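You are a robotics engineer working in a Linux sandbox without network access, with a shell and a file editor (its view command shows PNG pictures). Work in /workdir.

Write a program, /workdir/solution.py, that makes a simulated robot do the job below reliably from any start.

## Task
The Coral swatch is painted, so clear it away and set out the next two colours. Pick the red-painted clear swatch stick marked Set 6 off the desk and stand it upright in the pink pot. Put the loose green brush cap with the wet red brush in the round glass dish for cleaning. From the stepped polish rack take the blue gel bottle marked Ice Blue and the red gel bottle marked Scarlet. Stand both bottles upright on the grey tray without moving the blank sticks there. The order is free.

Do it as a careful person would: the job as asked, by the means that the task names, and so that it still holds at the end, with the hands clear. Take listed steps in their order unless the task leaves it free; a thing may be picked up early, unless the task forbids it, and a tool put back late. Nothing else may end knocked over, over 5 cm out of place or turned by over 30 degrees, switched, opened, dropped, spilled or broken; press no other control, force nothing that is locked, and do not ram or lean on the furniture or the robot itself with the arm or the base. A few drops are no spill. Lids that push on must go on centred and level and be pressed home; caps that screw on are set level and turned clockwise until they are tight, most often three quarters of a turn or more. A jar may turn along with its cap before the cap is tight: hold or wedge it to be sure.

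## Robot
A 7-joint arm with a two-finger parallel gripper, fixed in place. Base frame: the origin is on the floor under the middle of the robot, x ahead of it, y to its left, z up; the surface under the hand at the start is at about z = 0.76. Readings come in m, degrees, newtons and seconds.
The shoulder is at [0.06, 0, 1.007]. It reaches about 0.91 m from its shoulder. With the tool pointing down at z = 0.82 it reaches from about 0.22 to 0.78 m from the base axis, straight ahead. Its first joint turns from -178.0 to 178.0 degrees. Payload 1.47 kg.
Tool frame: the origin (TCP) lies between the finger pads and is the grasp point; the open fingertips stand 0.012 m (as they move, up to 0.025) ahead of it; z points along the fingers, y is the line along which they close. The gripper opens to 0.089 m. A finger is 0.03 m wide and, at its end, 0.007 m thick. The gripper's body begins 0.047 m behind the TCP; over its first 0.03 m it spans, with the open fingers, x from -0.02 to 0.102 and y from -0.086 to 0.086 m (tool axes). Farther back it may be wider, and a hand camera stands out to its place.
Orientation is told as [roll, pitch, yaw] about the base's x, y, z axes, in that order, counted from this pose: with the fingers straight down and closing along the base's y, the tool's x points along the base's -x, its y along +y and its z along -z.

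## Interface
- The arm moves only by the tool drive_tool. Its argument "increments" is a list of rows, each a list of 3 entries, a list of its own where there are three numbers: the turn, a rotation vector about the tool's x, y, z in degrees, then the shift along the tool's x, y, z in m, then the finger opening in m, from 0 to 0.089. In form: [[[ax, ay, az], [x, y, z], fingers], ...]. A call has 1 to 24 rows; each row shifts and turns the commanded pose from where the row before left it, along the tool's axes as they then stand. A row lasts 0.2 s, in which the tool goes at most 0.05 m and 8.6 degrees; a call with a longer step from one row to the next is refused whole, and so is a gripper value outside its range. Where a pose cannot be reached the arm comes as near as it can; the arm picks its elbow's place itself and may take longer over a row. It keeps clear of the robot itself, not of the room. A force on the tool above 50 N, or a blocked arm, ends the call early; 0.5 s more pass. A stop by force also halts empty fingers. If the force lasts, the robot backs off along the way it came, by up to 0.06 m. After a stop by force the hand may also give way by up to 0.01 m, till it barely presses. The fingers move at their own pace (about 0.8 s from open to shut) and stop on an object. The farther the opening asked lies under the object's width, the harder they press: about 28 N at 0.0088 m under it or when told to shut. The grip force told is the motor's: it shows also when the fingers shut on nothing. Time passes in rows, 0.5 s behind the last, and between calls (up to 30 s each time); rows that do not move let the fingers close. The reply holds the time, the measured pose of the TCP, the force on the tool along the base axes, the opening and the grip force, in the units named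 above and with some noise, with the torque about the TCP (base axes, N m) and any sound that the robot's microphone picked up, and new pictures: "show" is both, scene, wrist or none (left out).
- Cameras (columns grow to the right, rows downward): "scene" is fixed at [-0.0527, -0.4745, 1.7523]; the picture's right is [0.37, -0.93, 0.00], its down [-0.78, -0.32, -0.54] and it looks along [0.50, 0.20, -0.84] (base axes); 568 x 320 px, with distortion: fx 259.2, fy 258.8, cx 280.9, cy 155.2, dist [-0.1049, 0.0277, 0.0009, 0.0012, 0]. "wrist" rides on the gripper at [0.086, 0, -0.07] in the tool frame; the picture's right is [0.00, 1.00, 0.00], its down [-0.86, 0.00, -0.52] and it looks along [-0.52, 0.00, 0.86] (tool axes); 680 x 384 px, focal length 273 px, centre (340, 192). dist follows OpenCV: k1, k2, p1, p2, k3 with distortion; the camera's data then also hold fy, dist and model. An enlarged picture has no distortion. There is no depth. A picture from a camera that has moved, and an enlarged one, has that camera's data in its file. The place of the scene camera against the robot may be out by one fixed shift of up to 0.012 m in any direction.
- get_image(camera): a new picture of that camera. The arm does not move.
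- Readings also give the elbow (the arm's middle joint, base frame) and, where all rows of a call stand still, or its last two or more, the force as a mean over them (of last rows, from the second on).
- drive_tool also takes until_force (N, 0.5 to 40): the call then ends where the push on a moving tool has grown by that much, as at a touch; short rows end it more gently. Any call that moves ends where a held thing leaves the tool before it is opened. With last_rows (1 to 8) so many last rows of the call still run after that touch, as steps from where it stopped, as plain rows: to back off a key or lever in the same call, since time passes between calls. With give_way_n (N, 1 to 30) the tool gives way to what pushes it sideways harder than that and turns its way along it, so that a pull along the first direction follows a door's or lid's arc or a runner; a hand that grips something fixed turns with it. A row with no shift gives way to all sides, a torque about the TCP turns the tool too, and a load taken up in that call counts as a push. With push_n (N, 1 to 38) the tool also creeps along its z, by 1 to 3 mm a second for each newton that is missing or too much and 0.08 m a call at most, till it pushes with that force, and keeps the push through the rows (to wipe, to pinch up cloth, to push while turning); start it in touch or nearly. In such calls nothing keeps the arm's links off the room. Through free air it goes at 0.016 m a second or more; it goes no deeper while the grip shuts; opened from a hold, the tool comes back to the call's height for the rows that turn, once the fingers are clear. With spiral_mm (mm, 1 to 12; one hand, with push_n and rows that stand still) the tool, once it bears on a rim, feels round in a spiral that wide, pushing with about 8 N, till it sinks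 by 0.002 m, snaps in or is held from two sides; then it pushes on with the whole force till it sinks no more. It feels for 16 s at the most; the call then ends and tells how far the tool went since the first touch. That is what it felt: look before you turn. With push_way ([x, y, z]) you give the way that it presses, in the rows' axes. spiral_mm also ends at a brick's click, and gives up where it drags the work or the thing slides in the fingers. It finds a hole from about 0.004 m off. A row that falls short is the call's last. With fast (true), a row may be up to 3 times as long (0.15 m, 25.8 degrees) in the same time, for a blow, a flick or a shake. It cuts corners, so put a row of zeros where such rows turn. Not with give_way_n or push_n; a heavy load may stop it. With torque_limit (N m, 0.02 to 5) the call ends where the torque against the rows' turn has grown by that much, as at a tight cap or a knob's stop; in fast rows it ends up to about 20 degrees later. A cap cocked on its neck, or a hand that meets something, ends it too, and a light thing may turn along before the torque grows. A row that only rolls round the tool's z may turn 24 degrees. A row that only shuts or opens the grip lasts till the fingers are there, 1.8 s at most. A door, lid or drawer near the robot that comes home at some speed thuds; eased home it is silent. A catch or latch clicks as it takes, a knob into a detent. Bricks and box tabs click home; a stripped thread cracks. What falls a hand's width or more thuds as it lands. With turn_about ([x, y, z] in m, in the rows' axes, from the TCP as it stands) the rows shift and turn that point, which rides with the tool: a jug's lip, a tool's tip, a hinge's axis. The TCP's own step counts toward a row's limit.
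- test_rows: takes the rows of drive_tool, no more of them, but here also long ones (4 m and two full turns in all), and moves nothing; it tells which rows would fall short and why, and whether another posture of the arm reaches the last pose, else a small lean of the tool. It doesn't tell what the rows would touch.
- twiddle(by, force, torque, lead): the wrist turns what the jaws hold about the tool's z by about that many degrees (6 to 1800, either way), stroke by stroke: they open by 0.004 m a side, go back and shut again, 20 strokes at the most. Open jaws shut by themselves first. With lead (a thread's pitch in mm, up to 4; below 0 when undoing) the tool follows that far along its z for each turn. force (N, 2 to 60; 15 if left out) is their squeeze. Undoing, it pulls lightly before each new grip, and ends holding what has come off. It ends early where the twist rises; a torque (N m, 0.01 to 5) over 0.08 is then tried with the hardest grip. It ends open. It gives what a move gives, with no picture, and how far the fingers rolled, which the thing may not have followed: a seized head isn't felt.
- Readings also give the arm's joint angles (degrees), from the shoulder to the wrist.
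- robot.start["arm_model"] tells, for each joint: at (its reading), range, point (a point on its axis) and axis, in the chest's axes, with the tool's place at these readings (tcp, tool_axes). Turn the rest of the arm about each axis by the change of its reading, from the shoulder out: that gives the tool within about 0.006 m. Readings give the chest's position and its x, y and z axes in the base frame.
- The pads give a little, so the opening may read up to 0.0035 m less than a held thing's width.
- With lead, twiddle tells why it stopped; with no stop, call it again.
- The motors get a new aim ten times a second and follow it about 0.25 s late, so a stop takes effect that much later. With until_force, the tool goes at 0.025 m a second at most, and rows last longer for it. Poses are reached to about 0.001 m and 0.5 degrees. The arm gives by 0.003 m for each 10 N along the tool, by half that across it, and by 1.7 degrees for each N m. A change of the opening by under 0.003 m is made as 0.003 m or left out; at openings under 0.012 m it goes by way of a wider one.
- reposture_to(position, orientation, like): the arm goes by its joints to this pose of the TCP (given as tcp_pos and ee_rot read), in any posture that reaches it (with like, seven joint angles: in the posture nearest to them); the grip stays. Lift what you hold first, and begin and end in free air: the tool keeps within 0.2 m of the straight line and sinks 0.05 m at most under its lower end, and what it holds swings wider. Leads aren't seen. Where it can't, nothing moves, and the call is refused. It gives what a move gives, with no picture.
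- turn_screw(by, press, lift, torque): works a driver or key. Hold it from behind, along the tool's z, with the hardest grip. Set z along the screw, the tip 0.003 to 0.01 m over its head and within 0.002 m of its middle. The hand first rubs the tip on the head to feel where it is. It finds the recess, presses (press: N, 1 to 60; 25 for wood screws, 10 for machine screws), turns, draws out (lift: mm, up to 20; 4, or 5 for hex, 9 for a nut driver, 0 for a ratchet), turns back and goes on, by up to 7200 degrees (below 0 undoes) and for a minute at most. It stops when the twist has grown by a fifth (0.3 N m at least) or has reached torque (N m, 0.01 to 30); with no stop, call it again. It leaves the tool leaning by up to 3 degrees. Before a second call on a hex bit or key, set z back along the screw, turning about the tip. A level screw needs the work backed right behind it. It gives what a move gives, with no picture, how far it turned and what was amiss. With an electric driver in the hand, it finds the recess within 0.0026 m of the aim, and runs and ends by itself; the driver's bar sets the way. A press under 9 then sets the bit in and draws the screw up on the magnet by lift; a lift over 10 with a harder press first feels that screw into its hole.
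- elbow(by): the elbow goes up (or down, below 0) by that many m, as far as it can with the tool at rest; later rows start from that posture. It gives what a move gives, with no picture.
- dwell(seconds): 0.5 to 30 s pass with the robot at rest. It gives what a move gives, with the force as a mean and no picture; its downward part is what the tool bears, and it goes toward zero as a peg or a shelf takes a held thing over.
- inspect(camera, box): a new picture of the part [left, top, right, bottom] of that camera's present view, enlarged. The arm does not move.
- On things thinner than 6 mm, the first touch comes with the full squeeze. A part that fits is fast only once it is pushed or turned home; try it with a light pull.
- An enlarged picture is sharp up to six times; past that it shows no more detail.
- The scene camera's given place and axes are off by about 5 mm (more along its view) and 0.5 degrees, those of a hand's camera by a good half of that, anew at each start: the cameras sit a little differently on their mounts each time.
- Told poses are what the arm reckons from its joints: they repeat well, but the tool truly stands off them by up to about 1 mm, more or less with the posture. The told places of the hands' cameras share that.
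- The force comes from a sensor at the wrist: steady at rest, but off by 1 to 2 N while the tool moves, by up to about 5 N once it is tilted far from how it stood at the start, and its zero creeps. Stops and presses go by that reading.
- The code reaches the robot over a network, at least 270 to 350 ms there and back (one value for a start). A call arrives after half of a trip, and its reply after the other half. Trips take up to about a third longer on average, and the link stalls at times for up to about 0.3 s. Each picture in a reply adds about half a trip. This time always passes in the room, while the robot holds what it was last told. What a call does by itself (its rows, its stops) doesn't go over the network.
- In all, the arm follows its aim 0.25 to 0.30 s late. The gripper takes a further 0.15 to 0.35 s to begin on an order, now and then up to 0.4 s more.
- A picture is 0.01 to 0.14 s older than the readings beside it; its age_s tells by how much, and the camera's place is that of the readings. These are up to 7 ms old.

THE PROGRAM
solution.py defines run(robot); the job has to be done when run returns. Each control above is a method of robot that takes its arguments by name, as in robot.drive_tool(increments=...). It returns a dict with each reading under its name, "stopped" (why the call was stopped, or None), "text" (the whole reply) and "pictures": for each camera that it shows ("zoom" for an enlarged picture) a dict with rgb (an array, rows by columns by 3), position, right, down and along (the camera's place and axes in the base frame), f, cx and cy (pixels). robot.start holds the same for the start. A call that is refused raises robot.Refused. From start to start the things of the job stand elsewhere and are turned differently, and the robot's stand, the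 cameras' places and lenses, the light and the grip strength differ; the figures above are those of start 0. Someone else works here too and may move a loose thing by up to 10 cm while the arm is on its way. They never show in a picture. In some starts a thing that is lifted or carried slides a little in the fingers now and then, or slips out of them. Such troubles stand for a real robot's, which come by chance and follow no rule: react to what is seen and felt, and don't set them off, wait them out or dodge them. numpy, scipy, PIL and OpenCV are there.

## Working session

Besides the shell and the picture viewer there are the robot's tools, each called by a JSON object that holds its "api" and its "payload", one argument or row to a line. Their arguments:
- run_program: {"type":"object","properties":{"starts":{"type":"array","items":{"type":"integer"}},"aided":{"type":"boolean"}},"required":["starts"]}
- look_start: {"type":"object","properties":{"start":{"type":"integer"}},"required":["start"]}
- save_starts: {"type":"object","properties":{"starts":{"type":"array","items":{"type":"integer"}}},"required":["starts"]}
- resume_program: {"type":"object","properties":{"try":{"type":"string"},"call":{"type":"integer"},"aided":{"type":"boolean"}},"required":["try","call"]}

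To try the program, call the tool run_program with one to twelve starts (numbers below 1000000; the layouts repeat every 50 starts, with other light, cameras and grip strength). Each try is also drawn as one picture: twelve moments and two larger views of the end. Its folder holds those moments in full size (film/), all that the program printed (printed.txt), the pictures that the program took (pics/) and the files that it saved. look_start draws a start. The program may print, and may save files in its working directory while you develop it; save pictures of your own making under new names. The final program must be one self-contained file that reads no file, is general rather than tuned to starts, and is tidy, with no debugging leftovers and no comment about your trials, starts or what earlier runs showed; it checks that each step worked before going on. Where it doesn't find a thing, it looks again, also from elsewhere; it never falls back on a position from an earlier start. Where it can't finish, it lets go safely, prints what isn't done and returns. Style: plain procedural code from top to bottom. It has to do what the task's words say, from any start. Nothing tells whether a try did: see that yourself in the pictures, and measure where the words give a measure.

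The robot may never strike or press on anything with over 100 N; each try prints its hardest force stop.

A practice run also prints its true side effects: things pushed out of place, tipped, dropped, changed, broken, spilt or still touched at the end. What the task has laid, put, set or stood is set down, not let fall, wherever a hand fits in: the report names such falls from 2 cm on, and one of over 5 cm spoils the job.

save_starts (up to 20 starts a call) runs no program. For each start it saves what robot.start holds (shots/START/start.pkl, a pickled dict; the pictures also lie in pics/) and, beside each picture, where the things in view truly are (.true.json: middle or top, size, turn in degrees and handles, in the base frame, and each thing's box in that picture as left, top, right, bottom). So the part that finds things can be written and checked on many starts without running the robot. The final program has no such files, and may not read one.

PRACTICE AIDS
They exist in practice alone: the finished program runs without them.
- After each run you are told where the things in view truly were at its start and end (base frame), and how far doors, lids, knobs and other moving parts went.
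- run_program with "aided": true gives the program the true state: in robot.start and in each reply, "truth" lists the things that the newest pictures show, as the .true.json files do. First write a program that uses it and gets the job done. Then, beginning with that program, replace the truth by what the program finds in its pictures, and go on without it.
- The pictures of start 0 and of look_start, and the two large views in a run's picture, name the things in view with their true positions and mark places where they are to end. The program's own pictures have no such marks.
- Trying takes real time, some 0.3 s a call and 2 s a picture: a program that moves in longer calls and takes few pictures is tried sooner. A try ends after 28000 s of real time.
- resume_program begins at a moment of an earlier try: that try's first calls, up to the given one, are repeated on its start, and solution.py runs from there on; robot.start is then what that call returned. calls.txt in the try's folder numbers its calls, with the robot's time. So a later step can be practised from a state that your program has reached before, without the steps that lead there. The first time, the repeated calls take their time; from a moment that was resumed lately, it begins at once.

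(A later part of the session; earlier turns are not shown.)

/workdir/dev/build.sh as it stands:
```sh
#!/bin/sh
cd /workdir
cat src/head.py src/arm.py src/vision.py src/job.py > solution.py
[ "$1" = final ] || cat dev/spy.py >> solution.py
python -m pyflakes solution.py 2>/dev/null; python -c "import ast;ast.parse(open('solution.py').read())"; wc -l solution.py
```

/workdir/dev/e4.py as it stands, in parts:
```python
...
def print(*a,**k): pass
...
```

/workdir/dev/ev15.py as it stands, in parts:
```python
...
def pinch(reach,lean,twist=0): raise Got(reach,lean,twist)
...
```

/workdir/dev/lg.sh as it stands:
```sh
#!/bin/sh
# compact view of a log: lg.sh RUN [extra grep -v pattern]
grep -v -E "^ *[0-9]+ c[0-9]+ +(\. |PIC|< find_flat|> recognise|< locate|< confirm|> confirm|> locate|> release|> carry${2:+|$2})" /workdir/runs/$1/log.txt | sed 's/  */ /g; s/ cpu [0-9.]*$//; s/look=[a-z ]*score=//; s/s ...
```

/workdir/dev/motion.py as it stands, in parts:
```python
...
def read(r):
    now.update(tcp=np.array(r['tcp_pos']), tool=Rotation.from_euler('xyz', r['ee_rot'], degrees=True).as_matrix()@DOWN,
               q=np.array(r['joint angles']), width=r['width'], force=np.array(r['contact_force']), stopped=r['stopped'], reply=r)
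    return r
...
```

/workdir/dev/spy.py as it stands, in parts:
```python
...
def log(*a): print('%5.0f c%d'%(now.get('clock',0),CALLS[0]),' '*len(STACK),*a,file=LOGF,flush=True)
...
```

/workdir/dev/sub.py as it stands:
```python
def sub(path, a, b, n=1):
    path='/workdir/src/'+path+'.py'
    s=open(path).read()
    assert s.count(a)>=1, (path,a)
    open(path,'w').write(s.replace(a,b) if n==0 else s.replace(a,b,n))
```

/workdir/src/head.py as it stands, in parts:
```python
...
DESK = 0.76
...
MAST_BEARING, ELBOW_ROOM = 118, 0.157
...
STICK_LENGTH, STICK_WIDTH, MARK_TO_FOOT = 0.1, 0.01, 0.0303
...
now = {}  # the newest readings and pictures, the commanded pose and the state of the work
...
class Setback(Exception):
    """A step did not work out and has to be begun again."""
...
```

```bash
cd /workdir; grep -n -E "> pinch|< pinch|! pinch" runs/059_start167/log.txt | head; awk '/> pinch/{c++} c==1' runs/059_start167/log.txt | grep -E " \. " | head -60 | cut -c1-170
```

```text
86:   76 c49    > pinch 0.045 25 180
135:  140 c91    < pinch = [ 0.3758 -0.155   0.7894]  cpu 1.7
157:  160 c104    > pinch 0.045 25 0
175:  182 c115    ! pinch stopped in row 1: the force on the tool passed its limit at 65 N (the readings are from after the stop); the commanded pose is now the measured one
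213:  209 c134    > pinch 0.045 25 0
262:  269 c176    < pinch = [ 0.3813 -0.1585  0.789 ]  cpu 1.6
283:  292 c189   > pinch 0.066 45
304:  316 c203   ! pinch stopped in row 1: the held thing left the tool; the commanded pose is now the measured one
335:  336 c219   > pinch 0.066 45
364:  372 c241   ! pinch stopped in row 1: the held thing left the tool; the commanded pose is now the measured one
   82 c50     . drive 2 [ 0.3863 -0.1528  0.9803] q [-24. -38.  -1. 155.  -0.  42.   0.] F [-0.3, -0.2, 0.4] w 0.0888 0.0  
   86 c51     . repos 0 [ 0.3764 -0.1531  0.9797] q [  60.   45. -103.  114.   27.   99.  136.] F [0.0, 0.1, 0.1] w 0.0888 0.1  
   88 c52     . drive 1 [ 0.3762 -0.1534  0.9796] q [  60.   45. -103.  114.   27.   99.  135.] F [0.0, 0.1, 0.1] w 0.0888 0.1  
   89 c53     . drive 1 [ 0.3762 -0.1534  0.9796] q [  60.   45. -103.  114.   27.   99.  135.] F [0.0, 0.1, 0.1] w 0.0239 0.0  
   91 c54     . drive 2 [ 0.3762 -0.1534  0.9796] q [  60.   45. -103.  114.   27.   99.  135.] F [0.0, 0.1, 0.1] w 0.0239 0.1  
   92 c55     . drive 4 [ 0.3759 -0.154   0.82  ] q [ 52.  51. -83. 126.  40.  80. 134.] F [0.3, 0.0, 0.0] w 0.0239 0.0  
   97 c58     . drive 7 [ 0.3758 -0.1548  0.7959] q [ 50.  52. -79. 127.  42.  77. 133.] F [0.2, -0.1, 0.0] w 0.0239 0.1  
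   99 c59     . drive 8 [ 0.3758 -0.155   0.7894] q [ 49.  53. -78. 127.  43.  76. 133.] F [0.4, 0.0, 0.8] w 0.0239 0.0 stopped in row 6: the force on the tool changed by
  100 c60     . drive 1 [ 0.3758 -0.155   0.7894] q [ 49.  53. -78. 127.  43.  76. 133.] F [-0.1, 0.3, 3.2] w 0.0239 0.0  
  104 c61     . drive 1 [ 0.3766 -0.155   0.7891] q [ 49.  53. -78. 127.  43.  76. 133.] F [1.4, 0.3, 5.4] w 0.0097 10.1  
  105 c62     . drive 2 [ 0.3766 -0.155   0.7891] q [ 49.  53. -78. 127.  43.  76. 133.] F [1.3, 0.4, 5.6] w 0.0097 9.7  
  106 c63     . drive 1 [ 0.376  -0.1548  0.79  ] q [ 49.  53. -78. 127.  43.  76. 133.] F [0.2, -0.1, 0.0] w 0.0097 10.0  
  107 c64     . drive 1 [ 0.3762 -0.155   0.7891] q [ 49.  53. -78. 127.  43.  76. 133.] F [0.1, 0.4, 2.6] w 0.0101 9.8  
  108 c65     . drive 1 [ 0.3762 -0.155   0.7891] q [ 49.  53. -78. 127.  43.  76. 133.] F [-0.1, 0.4, 2.7] w 0.0101 10.3  
  109 c66     . drive 2 [ 0.3762 -0.155   0.7891] q [ 49.  53. -78. 127.  43.  76. 133.] F [0.1, 0.3, 3.2] w 0.0101 10.4  
  110 c67     . drive 1 [ 0.3761 -0.1549  0.7899] q [ 49.  53. -78. 127.  43.  76. 133.] F [0.2, -0.1, 0.3] w 0.0101 10.0  
  112 c68     . drive 1 [ 0.3764 -0.1547  0.7889] q [ 49.  53. -78. 127.  43.  76. 133.] F [-0.2, 1.0, 4.8] w 0.0101 9.7  
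  114 c69     . drive 1 [ 0.3768 -0.1556  0.7891] q [ 49.  53. -78. 127.  43.  76. 133.] F [-0.1, 0.4, 6.1] w 0.0101 8.3  
  115 c70     . drive 2 [ 0.3768 -0.1556  0.7891] q [ 49.  53. -78. 127.  43.  76. 133.] F [-0.1, 0.3, 6.0] w 0.0101 7.8  
  116 c71     . drive 1 [ 0.3758 -0.1553  0.79  ] q [ 49.  53. -78. 127.  43.  76. 133.] F [0.2, -0.2, 0.4] w 0.0101 8.2  
  117 c72     . drive 1 [ 0.3763 -0.1552  0.789 ] q [ 49.  53. -78. 127.  43.  76. 133.] F [-0.1, 0.8, 2.8] w 0.0101 8.2  
  118 c73     . drive 1 [ 0.3763 -0.1552  0.789 ] q [ 49.  53. -78. 127.  43.  76. 133.] F [0.2, 0.4, 2.8] w 0.0101 8.4  
  119 c74     . drive 2 [ 0.3763 -0.1552  0.789 ] q [ 49.  53. -78. 127.  43.  76. 133.] F [0.0, 1.0, 6.2] w 0.0101 8.2  
  120 c75     . drive 1 [ 0.3761 -0.1554  0.7898] q [ 49.  53. -78. 127.  43.  76. 133.] F [0.3, -0.2, 0.6] w 0.0101 8.1  
  121 c76     . drive 1 [ 0.3763 -0.1552  0.789 ] q [ 49.  53. -78. 127.  43.  76. 133.] F [-0.2, 0.5, 2.9] w 0.0101 7.9  
  122 c77     . drive 1 [ 0.3763 -0.1553  0.789 ] q [ 49.  53. -78. 127.  43.  76. 133.] F [-0.1, 1.1, 5.6] w 0.0101 8.8  
  124 c78     . drive 2 [ 0.3763 -0.1553  0.789 ] q [ 49.  53. -78. 127.  43.  76. 133.] F [0.2, 0.3, 2.9] w 0.0101 8.7  
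  125 c79     . drive 1 [ 0.3761 -0.155   0.7897] q [ 49.  53. -78. 127.  43.  76. 133.] F [0.3, 0.0, 0.3] w 0.0101 8.6  
  126 c80     . drive 1 [ 0.3764 -0.1553  0.7891] q [ 49.  53. -78. 127.  43.  76. 133.] F [-0.3, 1.1, 4.8] w 0.0101 8.1  
  128 c81     . drive 1 [ 0.3766 -0.1544  0.7891] q [ 49.  53. -78. 127.  43.  76. 133.] F [0.9, 0.8, 5.4] w 0.0101 8.4  
  129 c82     . drive 2 [ 0.3765 -0.1549  0.789 ] q [ 49.  53. -78. 127.  43.  76. 133.] F [-0.2, 0.5, 5.8] w 0.0097 8.1  
  131 c83     . drive 1 [ 0.3764 -0.1546  0.79  ] q [ 49.  53. -78. 127.  43.  76. 134.] F [0.0, 0.0, 0.0] w 0.0132 0.1  
  132 c84     . drive 1 [ 0.3766 -0.1546  0.7891] q [ 49.  53. -78. 127.  43.  76. 134.] F [-0.4, 0.8, 3.4] w 0.0105 0.1  
  133 c85     . drive 1 [ 0.3766 -0.1547  0.7891] q [ 49.  53. -78. 127.  43.  76. 134.] F [-0.6, 0.9, 3.6] w 0.0105 0.0  
  134 c86     . drive 2 [ 0.3766 -0.1547  0.7891] q [ 49.  53. -78. 127.  43.  76. 134.] F [-0.7, 0.7, 3.5] w 0.0105 0.0  
  135 c87     . drive 1 [ 0.3767 -0.1545  0.7899] q [ 49.  53. -78. 127.  43.  76. 134.] F [0.1, 0.1, 0.1] w 0.0105 0.1  
  136 c88     . drive 1 [ 0.3765 -0.1546  0.789 ] q [ 49.  53. -78. 127.  43.  76. 134.] F [-0.3, 0.7, 3.4] w 0.0105 0.0  
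  137 c89     . drive 1 [ 0.3765 -0.1546  0.789 ] q [ 49.  53. -78. 127.  43.  76. 134.] F [-0.4, 0.5, 3.4] w 0.0105 0.1  
  139 c90     . drive 2 [ 0.3765 -0.1546  0.789 ] q [ 49.  53. -78. 127.  43.  76. 134.] F [-0.3, 0.8, 3.3] w 0.0105 0.0  
  140 c91     . drive 1 [ 0.3764 -0.1554  0.79  ] q [ 49.  53. -78. 127.  43.  76. 133.] F [0.2, 0.1, 0.1] w 0.0105 0.1  
  143 c92    . drive 13 [ 0.4158 -0.1557  0.793 ] q [ 40.  54. -76. 118.  48.  84. 150.] F [0.1, 0.1, 0.2] w 0.0105 0.0  
  144 c93    . drive 1 [ 0.4157 -0.1557  0.7904] q [ 40.  55. -75. 118.  48.  84. 150.] F [0.2, 0.2, 0.7] w 0.0105 0.0  
  146 c94     . drive 1 [ 0.4157 -0.1557  0.7905] q [ 40.  55. -75. 118.  48.  84. 150.] F [0.2, 0.0, 0.1] w 0.0235 0.0  
  147 c95     . drive 2 [ 0.4157 -0.1557  0.7904] q [ 40.  55. -75. 118.  48.  84. 150.] F [0.1, -0.1, 0.1] w 0.0235 0.1  
  148 c96     . drive 3 [ 0.4158 -0.1557  0.8108] q [ 42.  53. -78. 118.  46.  86. 151.] F [-0.1, -0.1, 0.5] w 0.0235 0.1  
  150 c97     . drive 5 [ 0.4151 -0.1545  0.9794] q [ 48.  43. -95. 106.  33. 104. 155.] F [0.1, -0.1, 0.1] w 0.0235 0.1  
  155 c98    . repos 0 [ 0.4092 -0.1541  0.9801] q [-23. -36.  -0. 157.  -1.  33.   1.] F [-0.6, -0.1, -0.5] w 0.0235 0.0  
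  156 c99    . drive 1 [ 0.4098 -0.1542  0.9802] q [-23. -36.  -1. 157.  -1.  33.   1.] F [0.2, -0.1, 0.1] w 0.0235 0.1  
  158 c100    . drive 1 [ 0.4098 -0.1542  0.9802] q [-23. -36.  -1. 157.  -1.  33.   1.] F [0.0, -0.3, 0.0] w 0.0888 0.1  
  159 c101    . drive 2 [ 0.4098 -0.1542  0.9802] q [-23. -36.  -1. 157.  -1.  33.   1.] F [0.1, -0.1, -0.1] w 0.0888 0.1  
  160 c102    . drive 2 [ 0.4097 -0.1545  0.9285] q [-23. -30.  -1. 162.  -1.  22.   1.] F [0.0, 0.1, 0.0] w 0.0888 0.0  
```

```bash
cd /workdir; python - <<'E'
import re,glob
# rounds of the pinch loop and its end state across the recent runs
for f in sorted(glob.glob('runs/05[79]_*/log.txt')):
    t=open(f).read()
    for m in re.finditer(r'> pinch ([^\n]*)\n(.*?)(< pinch|! pinch[^\n]*)',t,re.S):
        rows=re.findall(r' \. drive (\d+) .*? w ([\d.]+) ([\d.]+)',m[2])
        seq=[(w,s) for i,(n,w,s) in enumerate(rows) if i>0 and rows[i-1][0]=='2' and float(w)<0.013]
        print(f.split('/')[1],m[1],' '.join('%.1f/%s'%(float(w)*1000,s) for w,s in seq),m[3][:1])
E
```

```text
057_start110 0.066 52 10.4/1.3 <
057_start112 0.066 52 10.3/0.8 <
057_start116 0.066 52 10.4/1.0 <
057_start117 0.045 25 180 9.9/7.2 9.9/6.9 10.5/0.0 10.5/0.0 10.5/0.0 10.5/0.1 8.7/0.0 !
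057_start117 0.045 25 0 9.9/9.0 9.9/9.6 9.9/0.1 9.9/0.0 10.5/0.1 9.9/0.4 9.9/2.9 <
057_start117 0.066 45 10.5/1.3 <
057_start119 0.066 52 10.4/0.1 10.4/0.6 <
057_start150 0.045 25 0  !
057_start150 0.045 25 180 10.0/3.2 <
057_start150 0.066 52 10.5/1.7 <
057_start151 0.066 52 10.4/0.9 <
057_start152 0.066 52 10.5/0.4 10.5/0.6 <
057_start153 0.066 52 10.5/0.8 <
057_start154 0.066 45 10.4/2.4 <
059_start155 0.045 25 180 9.9/2.7 <
059_start155 0.066 52 8.7/0.1 !
059_start155 0.066 52 10.3/0.5 10.3/0.2 9.9/0.0 !
059_start155 0.066 52 10.3/1.9 <
059_start156 0.066 52 10.2/2.1 <
059_start157 0.045 25 180  !
059_start157 0.045 25 0 10.1/0.1 10.1/0.1 10.1/0.1 10.1/0.0 9.5/14.7 9.5/15.3 9.5/15.3 10.1/0.1 <
059_start157 0.045 25 0 10.1/1.8 <
059_start157 0.066 52 9.2/0.0 10.4/2.2 <
059_start158 0.045 25 0 10.0/3.0 <
059_start158 0.066 45 10.4/0.3 10.4/0.6 <
059_start159 0.066 52 10.2/3.0 <
059_start160 0.066 52 10.4/0.7 <
059_start161 0.066 52 10.4/1.3 <
059_start163 0.066 52 10.5/3.6 <
059_start164 0.066 45 10.4/1.3 <
059_start165 0.066 45 10.4/1.7 <
059_start166 0.066 52 10.5/3.8 <
059_start167 0.045 25 180 9.7/10.0 10.1/10.0 10.1/8.2 10.1/8.1 10.1/8.6 10.5/0.1 10.5/0.1 <
059_start167 0.045 25 0  !
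059_start167 0.045 25 0 9.7/11.9 9.7/11.5 10.1/8.5 10.1/8.0 10.1/8.5 10.1/7.7 10.1/8.2 10.1/7.8 <
059_start167 0.066 45  !
059_start167 0.066 45 10.5/0.2 10.5/0.1 8.4/0.0 !
059_start167 0.066 45 10.5/0.5 10.5/0.7 <
```

```bash
cd /workdir; cp -r src dev/src_ctx8; python - <<'E'
import sys; sys.path.insert(0,'dev')
from sub import sub
sub('arm','''    """How awkward a posture is; infinite near a joint's limit, the robot itself or the desk."""''',
'''    """How awkward a posture is; infinite near a joint's limit, the robot itself or the desk, or a wrist flip."""''')
sub('arm','''    if gap < 0.15 or margin < 6 or points[3][2] < DESK + 0.2 or toward_mast > ELBOW_ROOM:''',
'''    flipping = joints[5] < 5 and abs(joints[4]) > 45
    if gap < 0.15 or margin < 6 or points[3][2] < DESK + 0.2 or toward_mast > ELBOW_ROOM or flipping:''')
sub('job','def pinch(reach, lean, twist=0):','def pinch(reach, lean, twist=0, hardest=4.5):')
sub('job','''        if 0.5 < now["squeeze"] < 4.5:
            break
        if now["squeeze"] < 0.5 and now["width"] < STICK_WIDTH - 0.001:
            raise Setback("the fingers shut on nothing")
        opening += 0.0002 if now["squeeze"] > 0.5 else -0.0003
    return touched''','''        if 0.5 < now["squeeze"] < hardest or (now["squeeze"] < 0.5 and now["width"] < STICK_WIDTH - 0.001):
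            break
        opening += 0.0002 if now["squeeze"] > 0.5 else -0.0003
    if now["squeeze"] < 0.25:
        raise Setback("the fingers shut on nothing")
    return touched''')
sub('job','offset = pinch(reach, lean, twist) - poses[0][0]','offset = pinch(reach, lean, twist, hardest=15) - poses[0][0]')
E
sh dev/build.sh; awk 'length>120' src/*.py
```

```text
1428 solution.py
```

{"api": "run_program", "payload": {
  "starts": [167],
  "aided": true
}}

```text
start 167: the program ran to its end; ended at 570 s after 361 calls; force stops 0; side effects: none; picture: runs/060_start167/film.png
truly, at the start (base frame, m): swatch stick middle [0.373, -0.153, 0.762], turned 168.0 degrees; brush pot middle [0.243, 0.02, 0.798], turned 22.0 degrees; gel polish bottle middle [0.84, 0.179, 0.785], turned -121.0 degrees; swatch tray top [0.58, -0.595, 0.763], turned -90.0 degrees; gel polish bottle middle [0.908, 0.138, 0.817], turned -106.0 degrees; brush cap middle [0.566, -0.336, 0.768], turned 16.0 degrees; glass dish middle [0.301, -0.237, 0.775], turned 73.0 degrees; emery board middle [0.5, 0.18, 0.762], turned -82.0 degrees; marker pen middle [0.501, -0.061, 0.766], turned 17.0 degrees
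truly, at the end (base frame, m): brush pot middle [0.242, 0.02, 0.798], turned 22.0 degrees; gel polish bottle middle [0.529, -0.635, 0.783], turned 172.0 degrees; swatch tray top [0.58, -0.595, 0.763], turned -90.0 degrees; gel polish bottle middle [0.527, -0.553, 0.783], turned -165.0 degrees; brush cap middle [0.299, -0.241, 0.783], turned -43.0 degrees; glass dish middle [0.301, -0.238, 0.775], turned 73.0 degrees; brush cap middle [0.527, -0.553, 0.797], turned -165.0 degrees; brush cap middle [0.529, -0.635, 0.797], turned 172.0 degrees; swatch stick middle [0.555, -0.597, 0.765], turned 86.0 degrees; swatch stick middle [0.582, -0.595, 0.765], turned 91.0 degrees; swatch tray middle [0.58, -0.595, 0.764], turned -90.0 degrees; swatch stick middle [0.609, -0.597, 0.765], turned 88.0 degrees; swatch stick middle [0.636, -0.595, 0.765], turned 93.0 degrees; gel polish bottle middle [0.534, -0.451, 0.78], turned -104.0 degrees; brush cap middle [0.646, -0.421, 0.794], turned -89.0 degrees; brush cap middle [0.673, -0.42, 0.794], turned 3.0 degrees
truly, parts that move: gel polish box lid turns from 0 (shut) to 150 (open) degrees: -0 at the start, -0 to -0 on the way, -0 at the end; nail tip case lid turns from 0 (shut) to 115 (open) degrees: -0 at the start, -0 to -0 on the way, -0 at the end; ten second key slides from 0 (shut) to 2 (open) mm: -0 at the start, -0 to -0 on the way, -0 at the end; thirty second key slides from 0 (shut) to 2 (open) mm: -0 at the start, -0 to -0 on the way, -0 at the end; sixty second key slides from 0 (shut) to 2 (open) mm: -0 at the start, -0 to -0 on the way, -0 at the end; low heat key slides from 0 (shut) to 2 (open) mm: -0 at the start, -0 to -0 on the way, -0 at the end; cleanser pump slides from 0 (shut) to 12 (open) mm: -0 at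 the start, -0 to -0 on the way, -0 at the end
Setback with the swatch stick: the fingers shut on nothing.
Done: swatch stick upright in the pink pot.
Done: brush cap in the glass dish.
Done: Ice Blue bottle on the tray.
Done: Scarlet bottle on the tray.
t 570.0 pics 92 cpu 63 MB 179
```

```bash
cd /workdir; python dev/sm.py '060_*'; sh dev/lg.sh 060_start167 | head -50
```

```text
060_start167 po0.59 di0.73 st0.88 ca0.80 tr0.67 bl0.67 re0.65 | slide_stick@c49 pinch_0.045_25_180@c49 recover_stick@c87 slide_stick@c106 pinch_0.045_25_180@c106 pinch_0.066_45@c133 foot32,2,71 foot30,3,70 lean10(0.84) lean11(0.83)
     inhand ['-13. 0. 22. t74', '-19. -1. 26. t0', '-19. -1. 25. t0', '-17. 0. 21. t0', '-18. -0. 20. t0'] down ['0.8271', '0.8235']
 0 c0 > attempt stick fn fn False
 0 c0 > survey
 52 c38 < recognise = {0.5938 [0.2421 0.0205 0.835 ] h0} TRUE [0.243, 0.02, 0.798] yaw 22.0 tilt 0
 58 c43 < recognise = {0.7791 [ 0.3025 -0.2371 0.791 ] h0} TRUE [0.301, -0.237, 0.775] yaw 73.0 tilt 0
 58 c43 > find_stick
 78 c49 < recognise = {0.9552 [ 0.3938 -0.1577 0.761 ] h347.9} TRUE [0.373, -0.153, 0.762] yaw 168.0 tilt 0
 78 c49 < find_stick = {0.9552 [ 0.3938 -0.1577 0.761 ] h347.9}
 78 c49 > slide_stick {0.9552 [ 0.3938 -0.1577 0.761 ] h347.9}
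 78 c49 > pinch 0.045 25 180
 94 c57 < recognise = {0.9489 [ 0.3939 -0.1587 0.761 ] h348.1} TRUE [0.373, -0.153, 0.762] yaw 168.0 tilt 0
 135 c87 ! pinch the fingers shut on nothing
 135 c87 ! slide_stick the fingers shut on nothing
 135 c87 > recover stick
 137 c88 > set_down 0.0594 1.5
 143 c90 < set_down = True
 158 c101 < recognise = {0.5965 [0.2421 0.0203 0.835 ] h0} TRUE [0.243, 0.02, 0.798] yaw 22.0 tilt 0
 158 c101 > find_stick
 164 c106 < recognise = {0.9533 [ 0.3901 -0.1713 0.761 ] h345} TRUE [0.37, -0.166, 0.762] yaw 165.0 tilt 0
 164 c106 < find_stick = {0.9533 [ 0.3901 -0.1713 0.761 ] h345}
 164 c106 > slide_stick {0.9533 [ 0.3901 -0.1713 0.761 ] h345}
 164 c106 > pinch 0.045 25 180
 180 c114 < recognise = {0.8795 [ 0.3905 -0.1721 0.761 ] h346} TRUE [0.37, -0.166, 0.762] yaw 165.0 tilt 0
 193 c120 < pinch = [ 0.3733 -0.1687 0.7893]
 204 c126 > find_stick
 214 c133 < recognise = {0.9607 [ 0.4268 -0.178 0.761 ] h323.6} TRUE [0.409, -0.166, 0.762] yaw 144.0 tilt 0
 214 c133 < find_stick = {0.9607 [ 0.4268 -0.178 0.761 ] h323.6}
 214 c133 > pinch 0.066 45
 227 c141 < recognise = {0.9594 [ 0.4271 -0.1787 0.761 ] h324} TRUE [0.409, -0.166, 0.762] yaw 144.0 tilt 0
 260 c163 < pinch = [ 0.3923 -0.1536 0.7886]
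 263 c165 INHAND swatch stick [-5. 0. 33.] tilt 0 w 0.0105
 263 c165 > foot_in_hand
 263 c166 < foot_in_hand = [0.032 0.0023 0.071 ]
 263 c166 > stand_in_pot [0.032 0.0023 0.071 ] 45
 290 c173 INHAND swatch stick [-5. 1. 33.] tilt 85 w 0.0105
 290 c174 < recognise = {0.6075 [0.2426 0.0195 0.835 ] h0} TRUE [0.243, 0.02, 0.798] yaw 22.0 tilt 0
 290 c174 > foot_in_hand
 290 c175 < foot_in_hand = [0.0305 0.0027 0.0695]
 306 c181 > stick_in_pot
 314 c188 < recognise = {0.594 [0.2419 0.0212 0.835 ] h0} TRUE [0.242, 0.02, 0.798] yaw 22.0 tilt 0
 314 c189 < find_stick_in_pot pic [0.2419 0.0212 0.835 ] = {0.843 h180.9 lean=10.11 foot=[0.2271 0.0185 0.764 ] up=[-0.1756 -0.0027 0.9845]} TRUE [0.219, 0.018, 0.814] ya
 314 c189 < stick_in_pot = {0.843 h180.9 lean=10.11 foot=[0.2271 0.0185 0.764 ] up=[-0.1756 -0.0027 0.9845]}
 314 c189 < attempt = True
 314 c189 > attempt cap fn fn False
 322 c195 < recognise = {0.7848 [ 0.3026 -0.2372 0.791 ] h0} TRUE [0.301, -0.237, 0.775] yaw 73.0 tilt 0
 338 c201 < recognise = {0.8949 [ 0.5711 -0.3482 0.768 ] h106.5} TRUE [0.566, -0.336, 0.768] yaw 16.0 tilt 90
 350 c209 < recognise = {0.7956 [ 0.5705 -0.3444 0.768 ] h107.1} TRUE [0.566, -0.336, 0.768] yaw 16.0 tilt 90
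 367 c217 INHAND brush cap [-13. 0. 22.] tilt 74 w 0.0151
 367 c218 < recognise = {0.8524 [ 0.3021 -0.2385 0.791 ] h0} TRUE [0.301, -0.237, 0.775] yaw 73.0 tilt 0
 382 c224 > cap_is_done
 391 c231 < recognise = {0.7251 [ 0.3022 -0.2385 0.791 ] h0} TRUE [0.301, -0.238, 0.775] yaw 73.0 tilt 0
```

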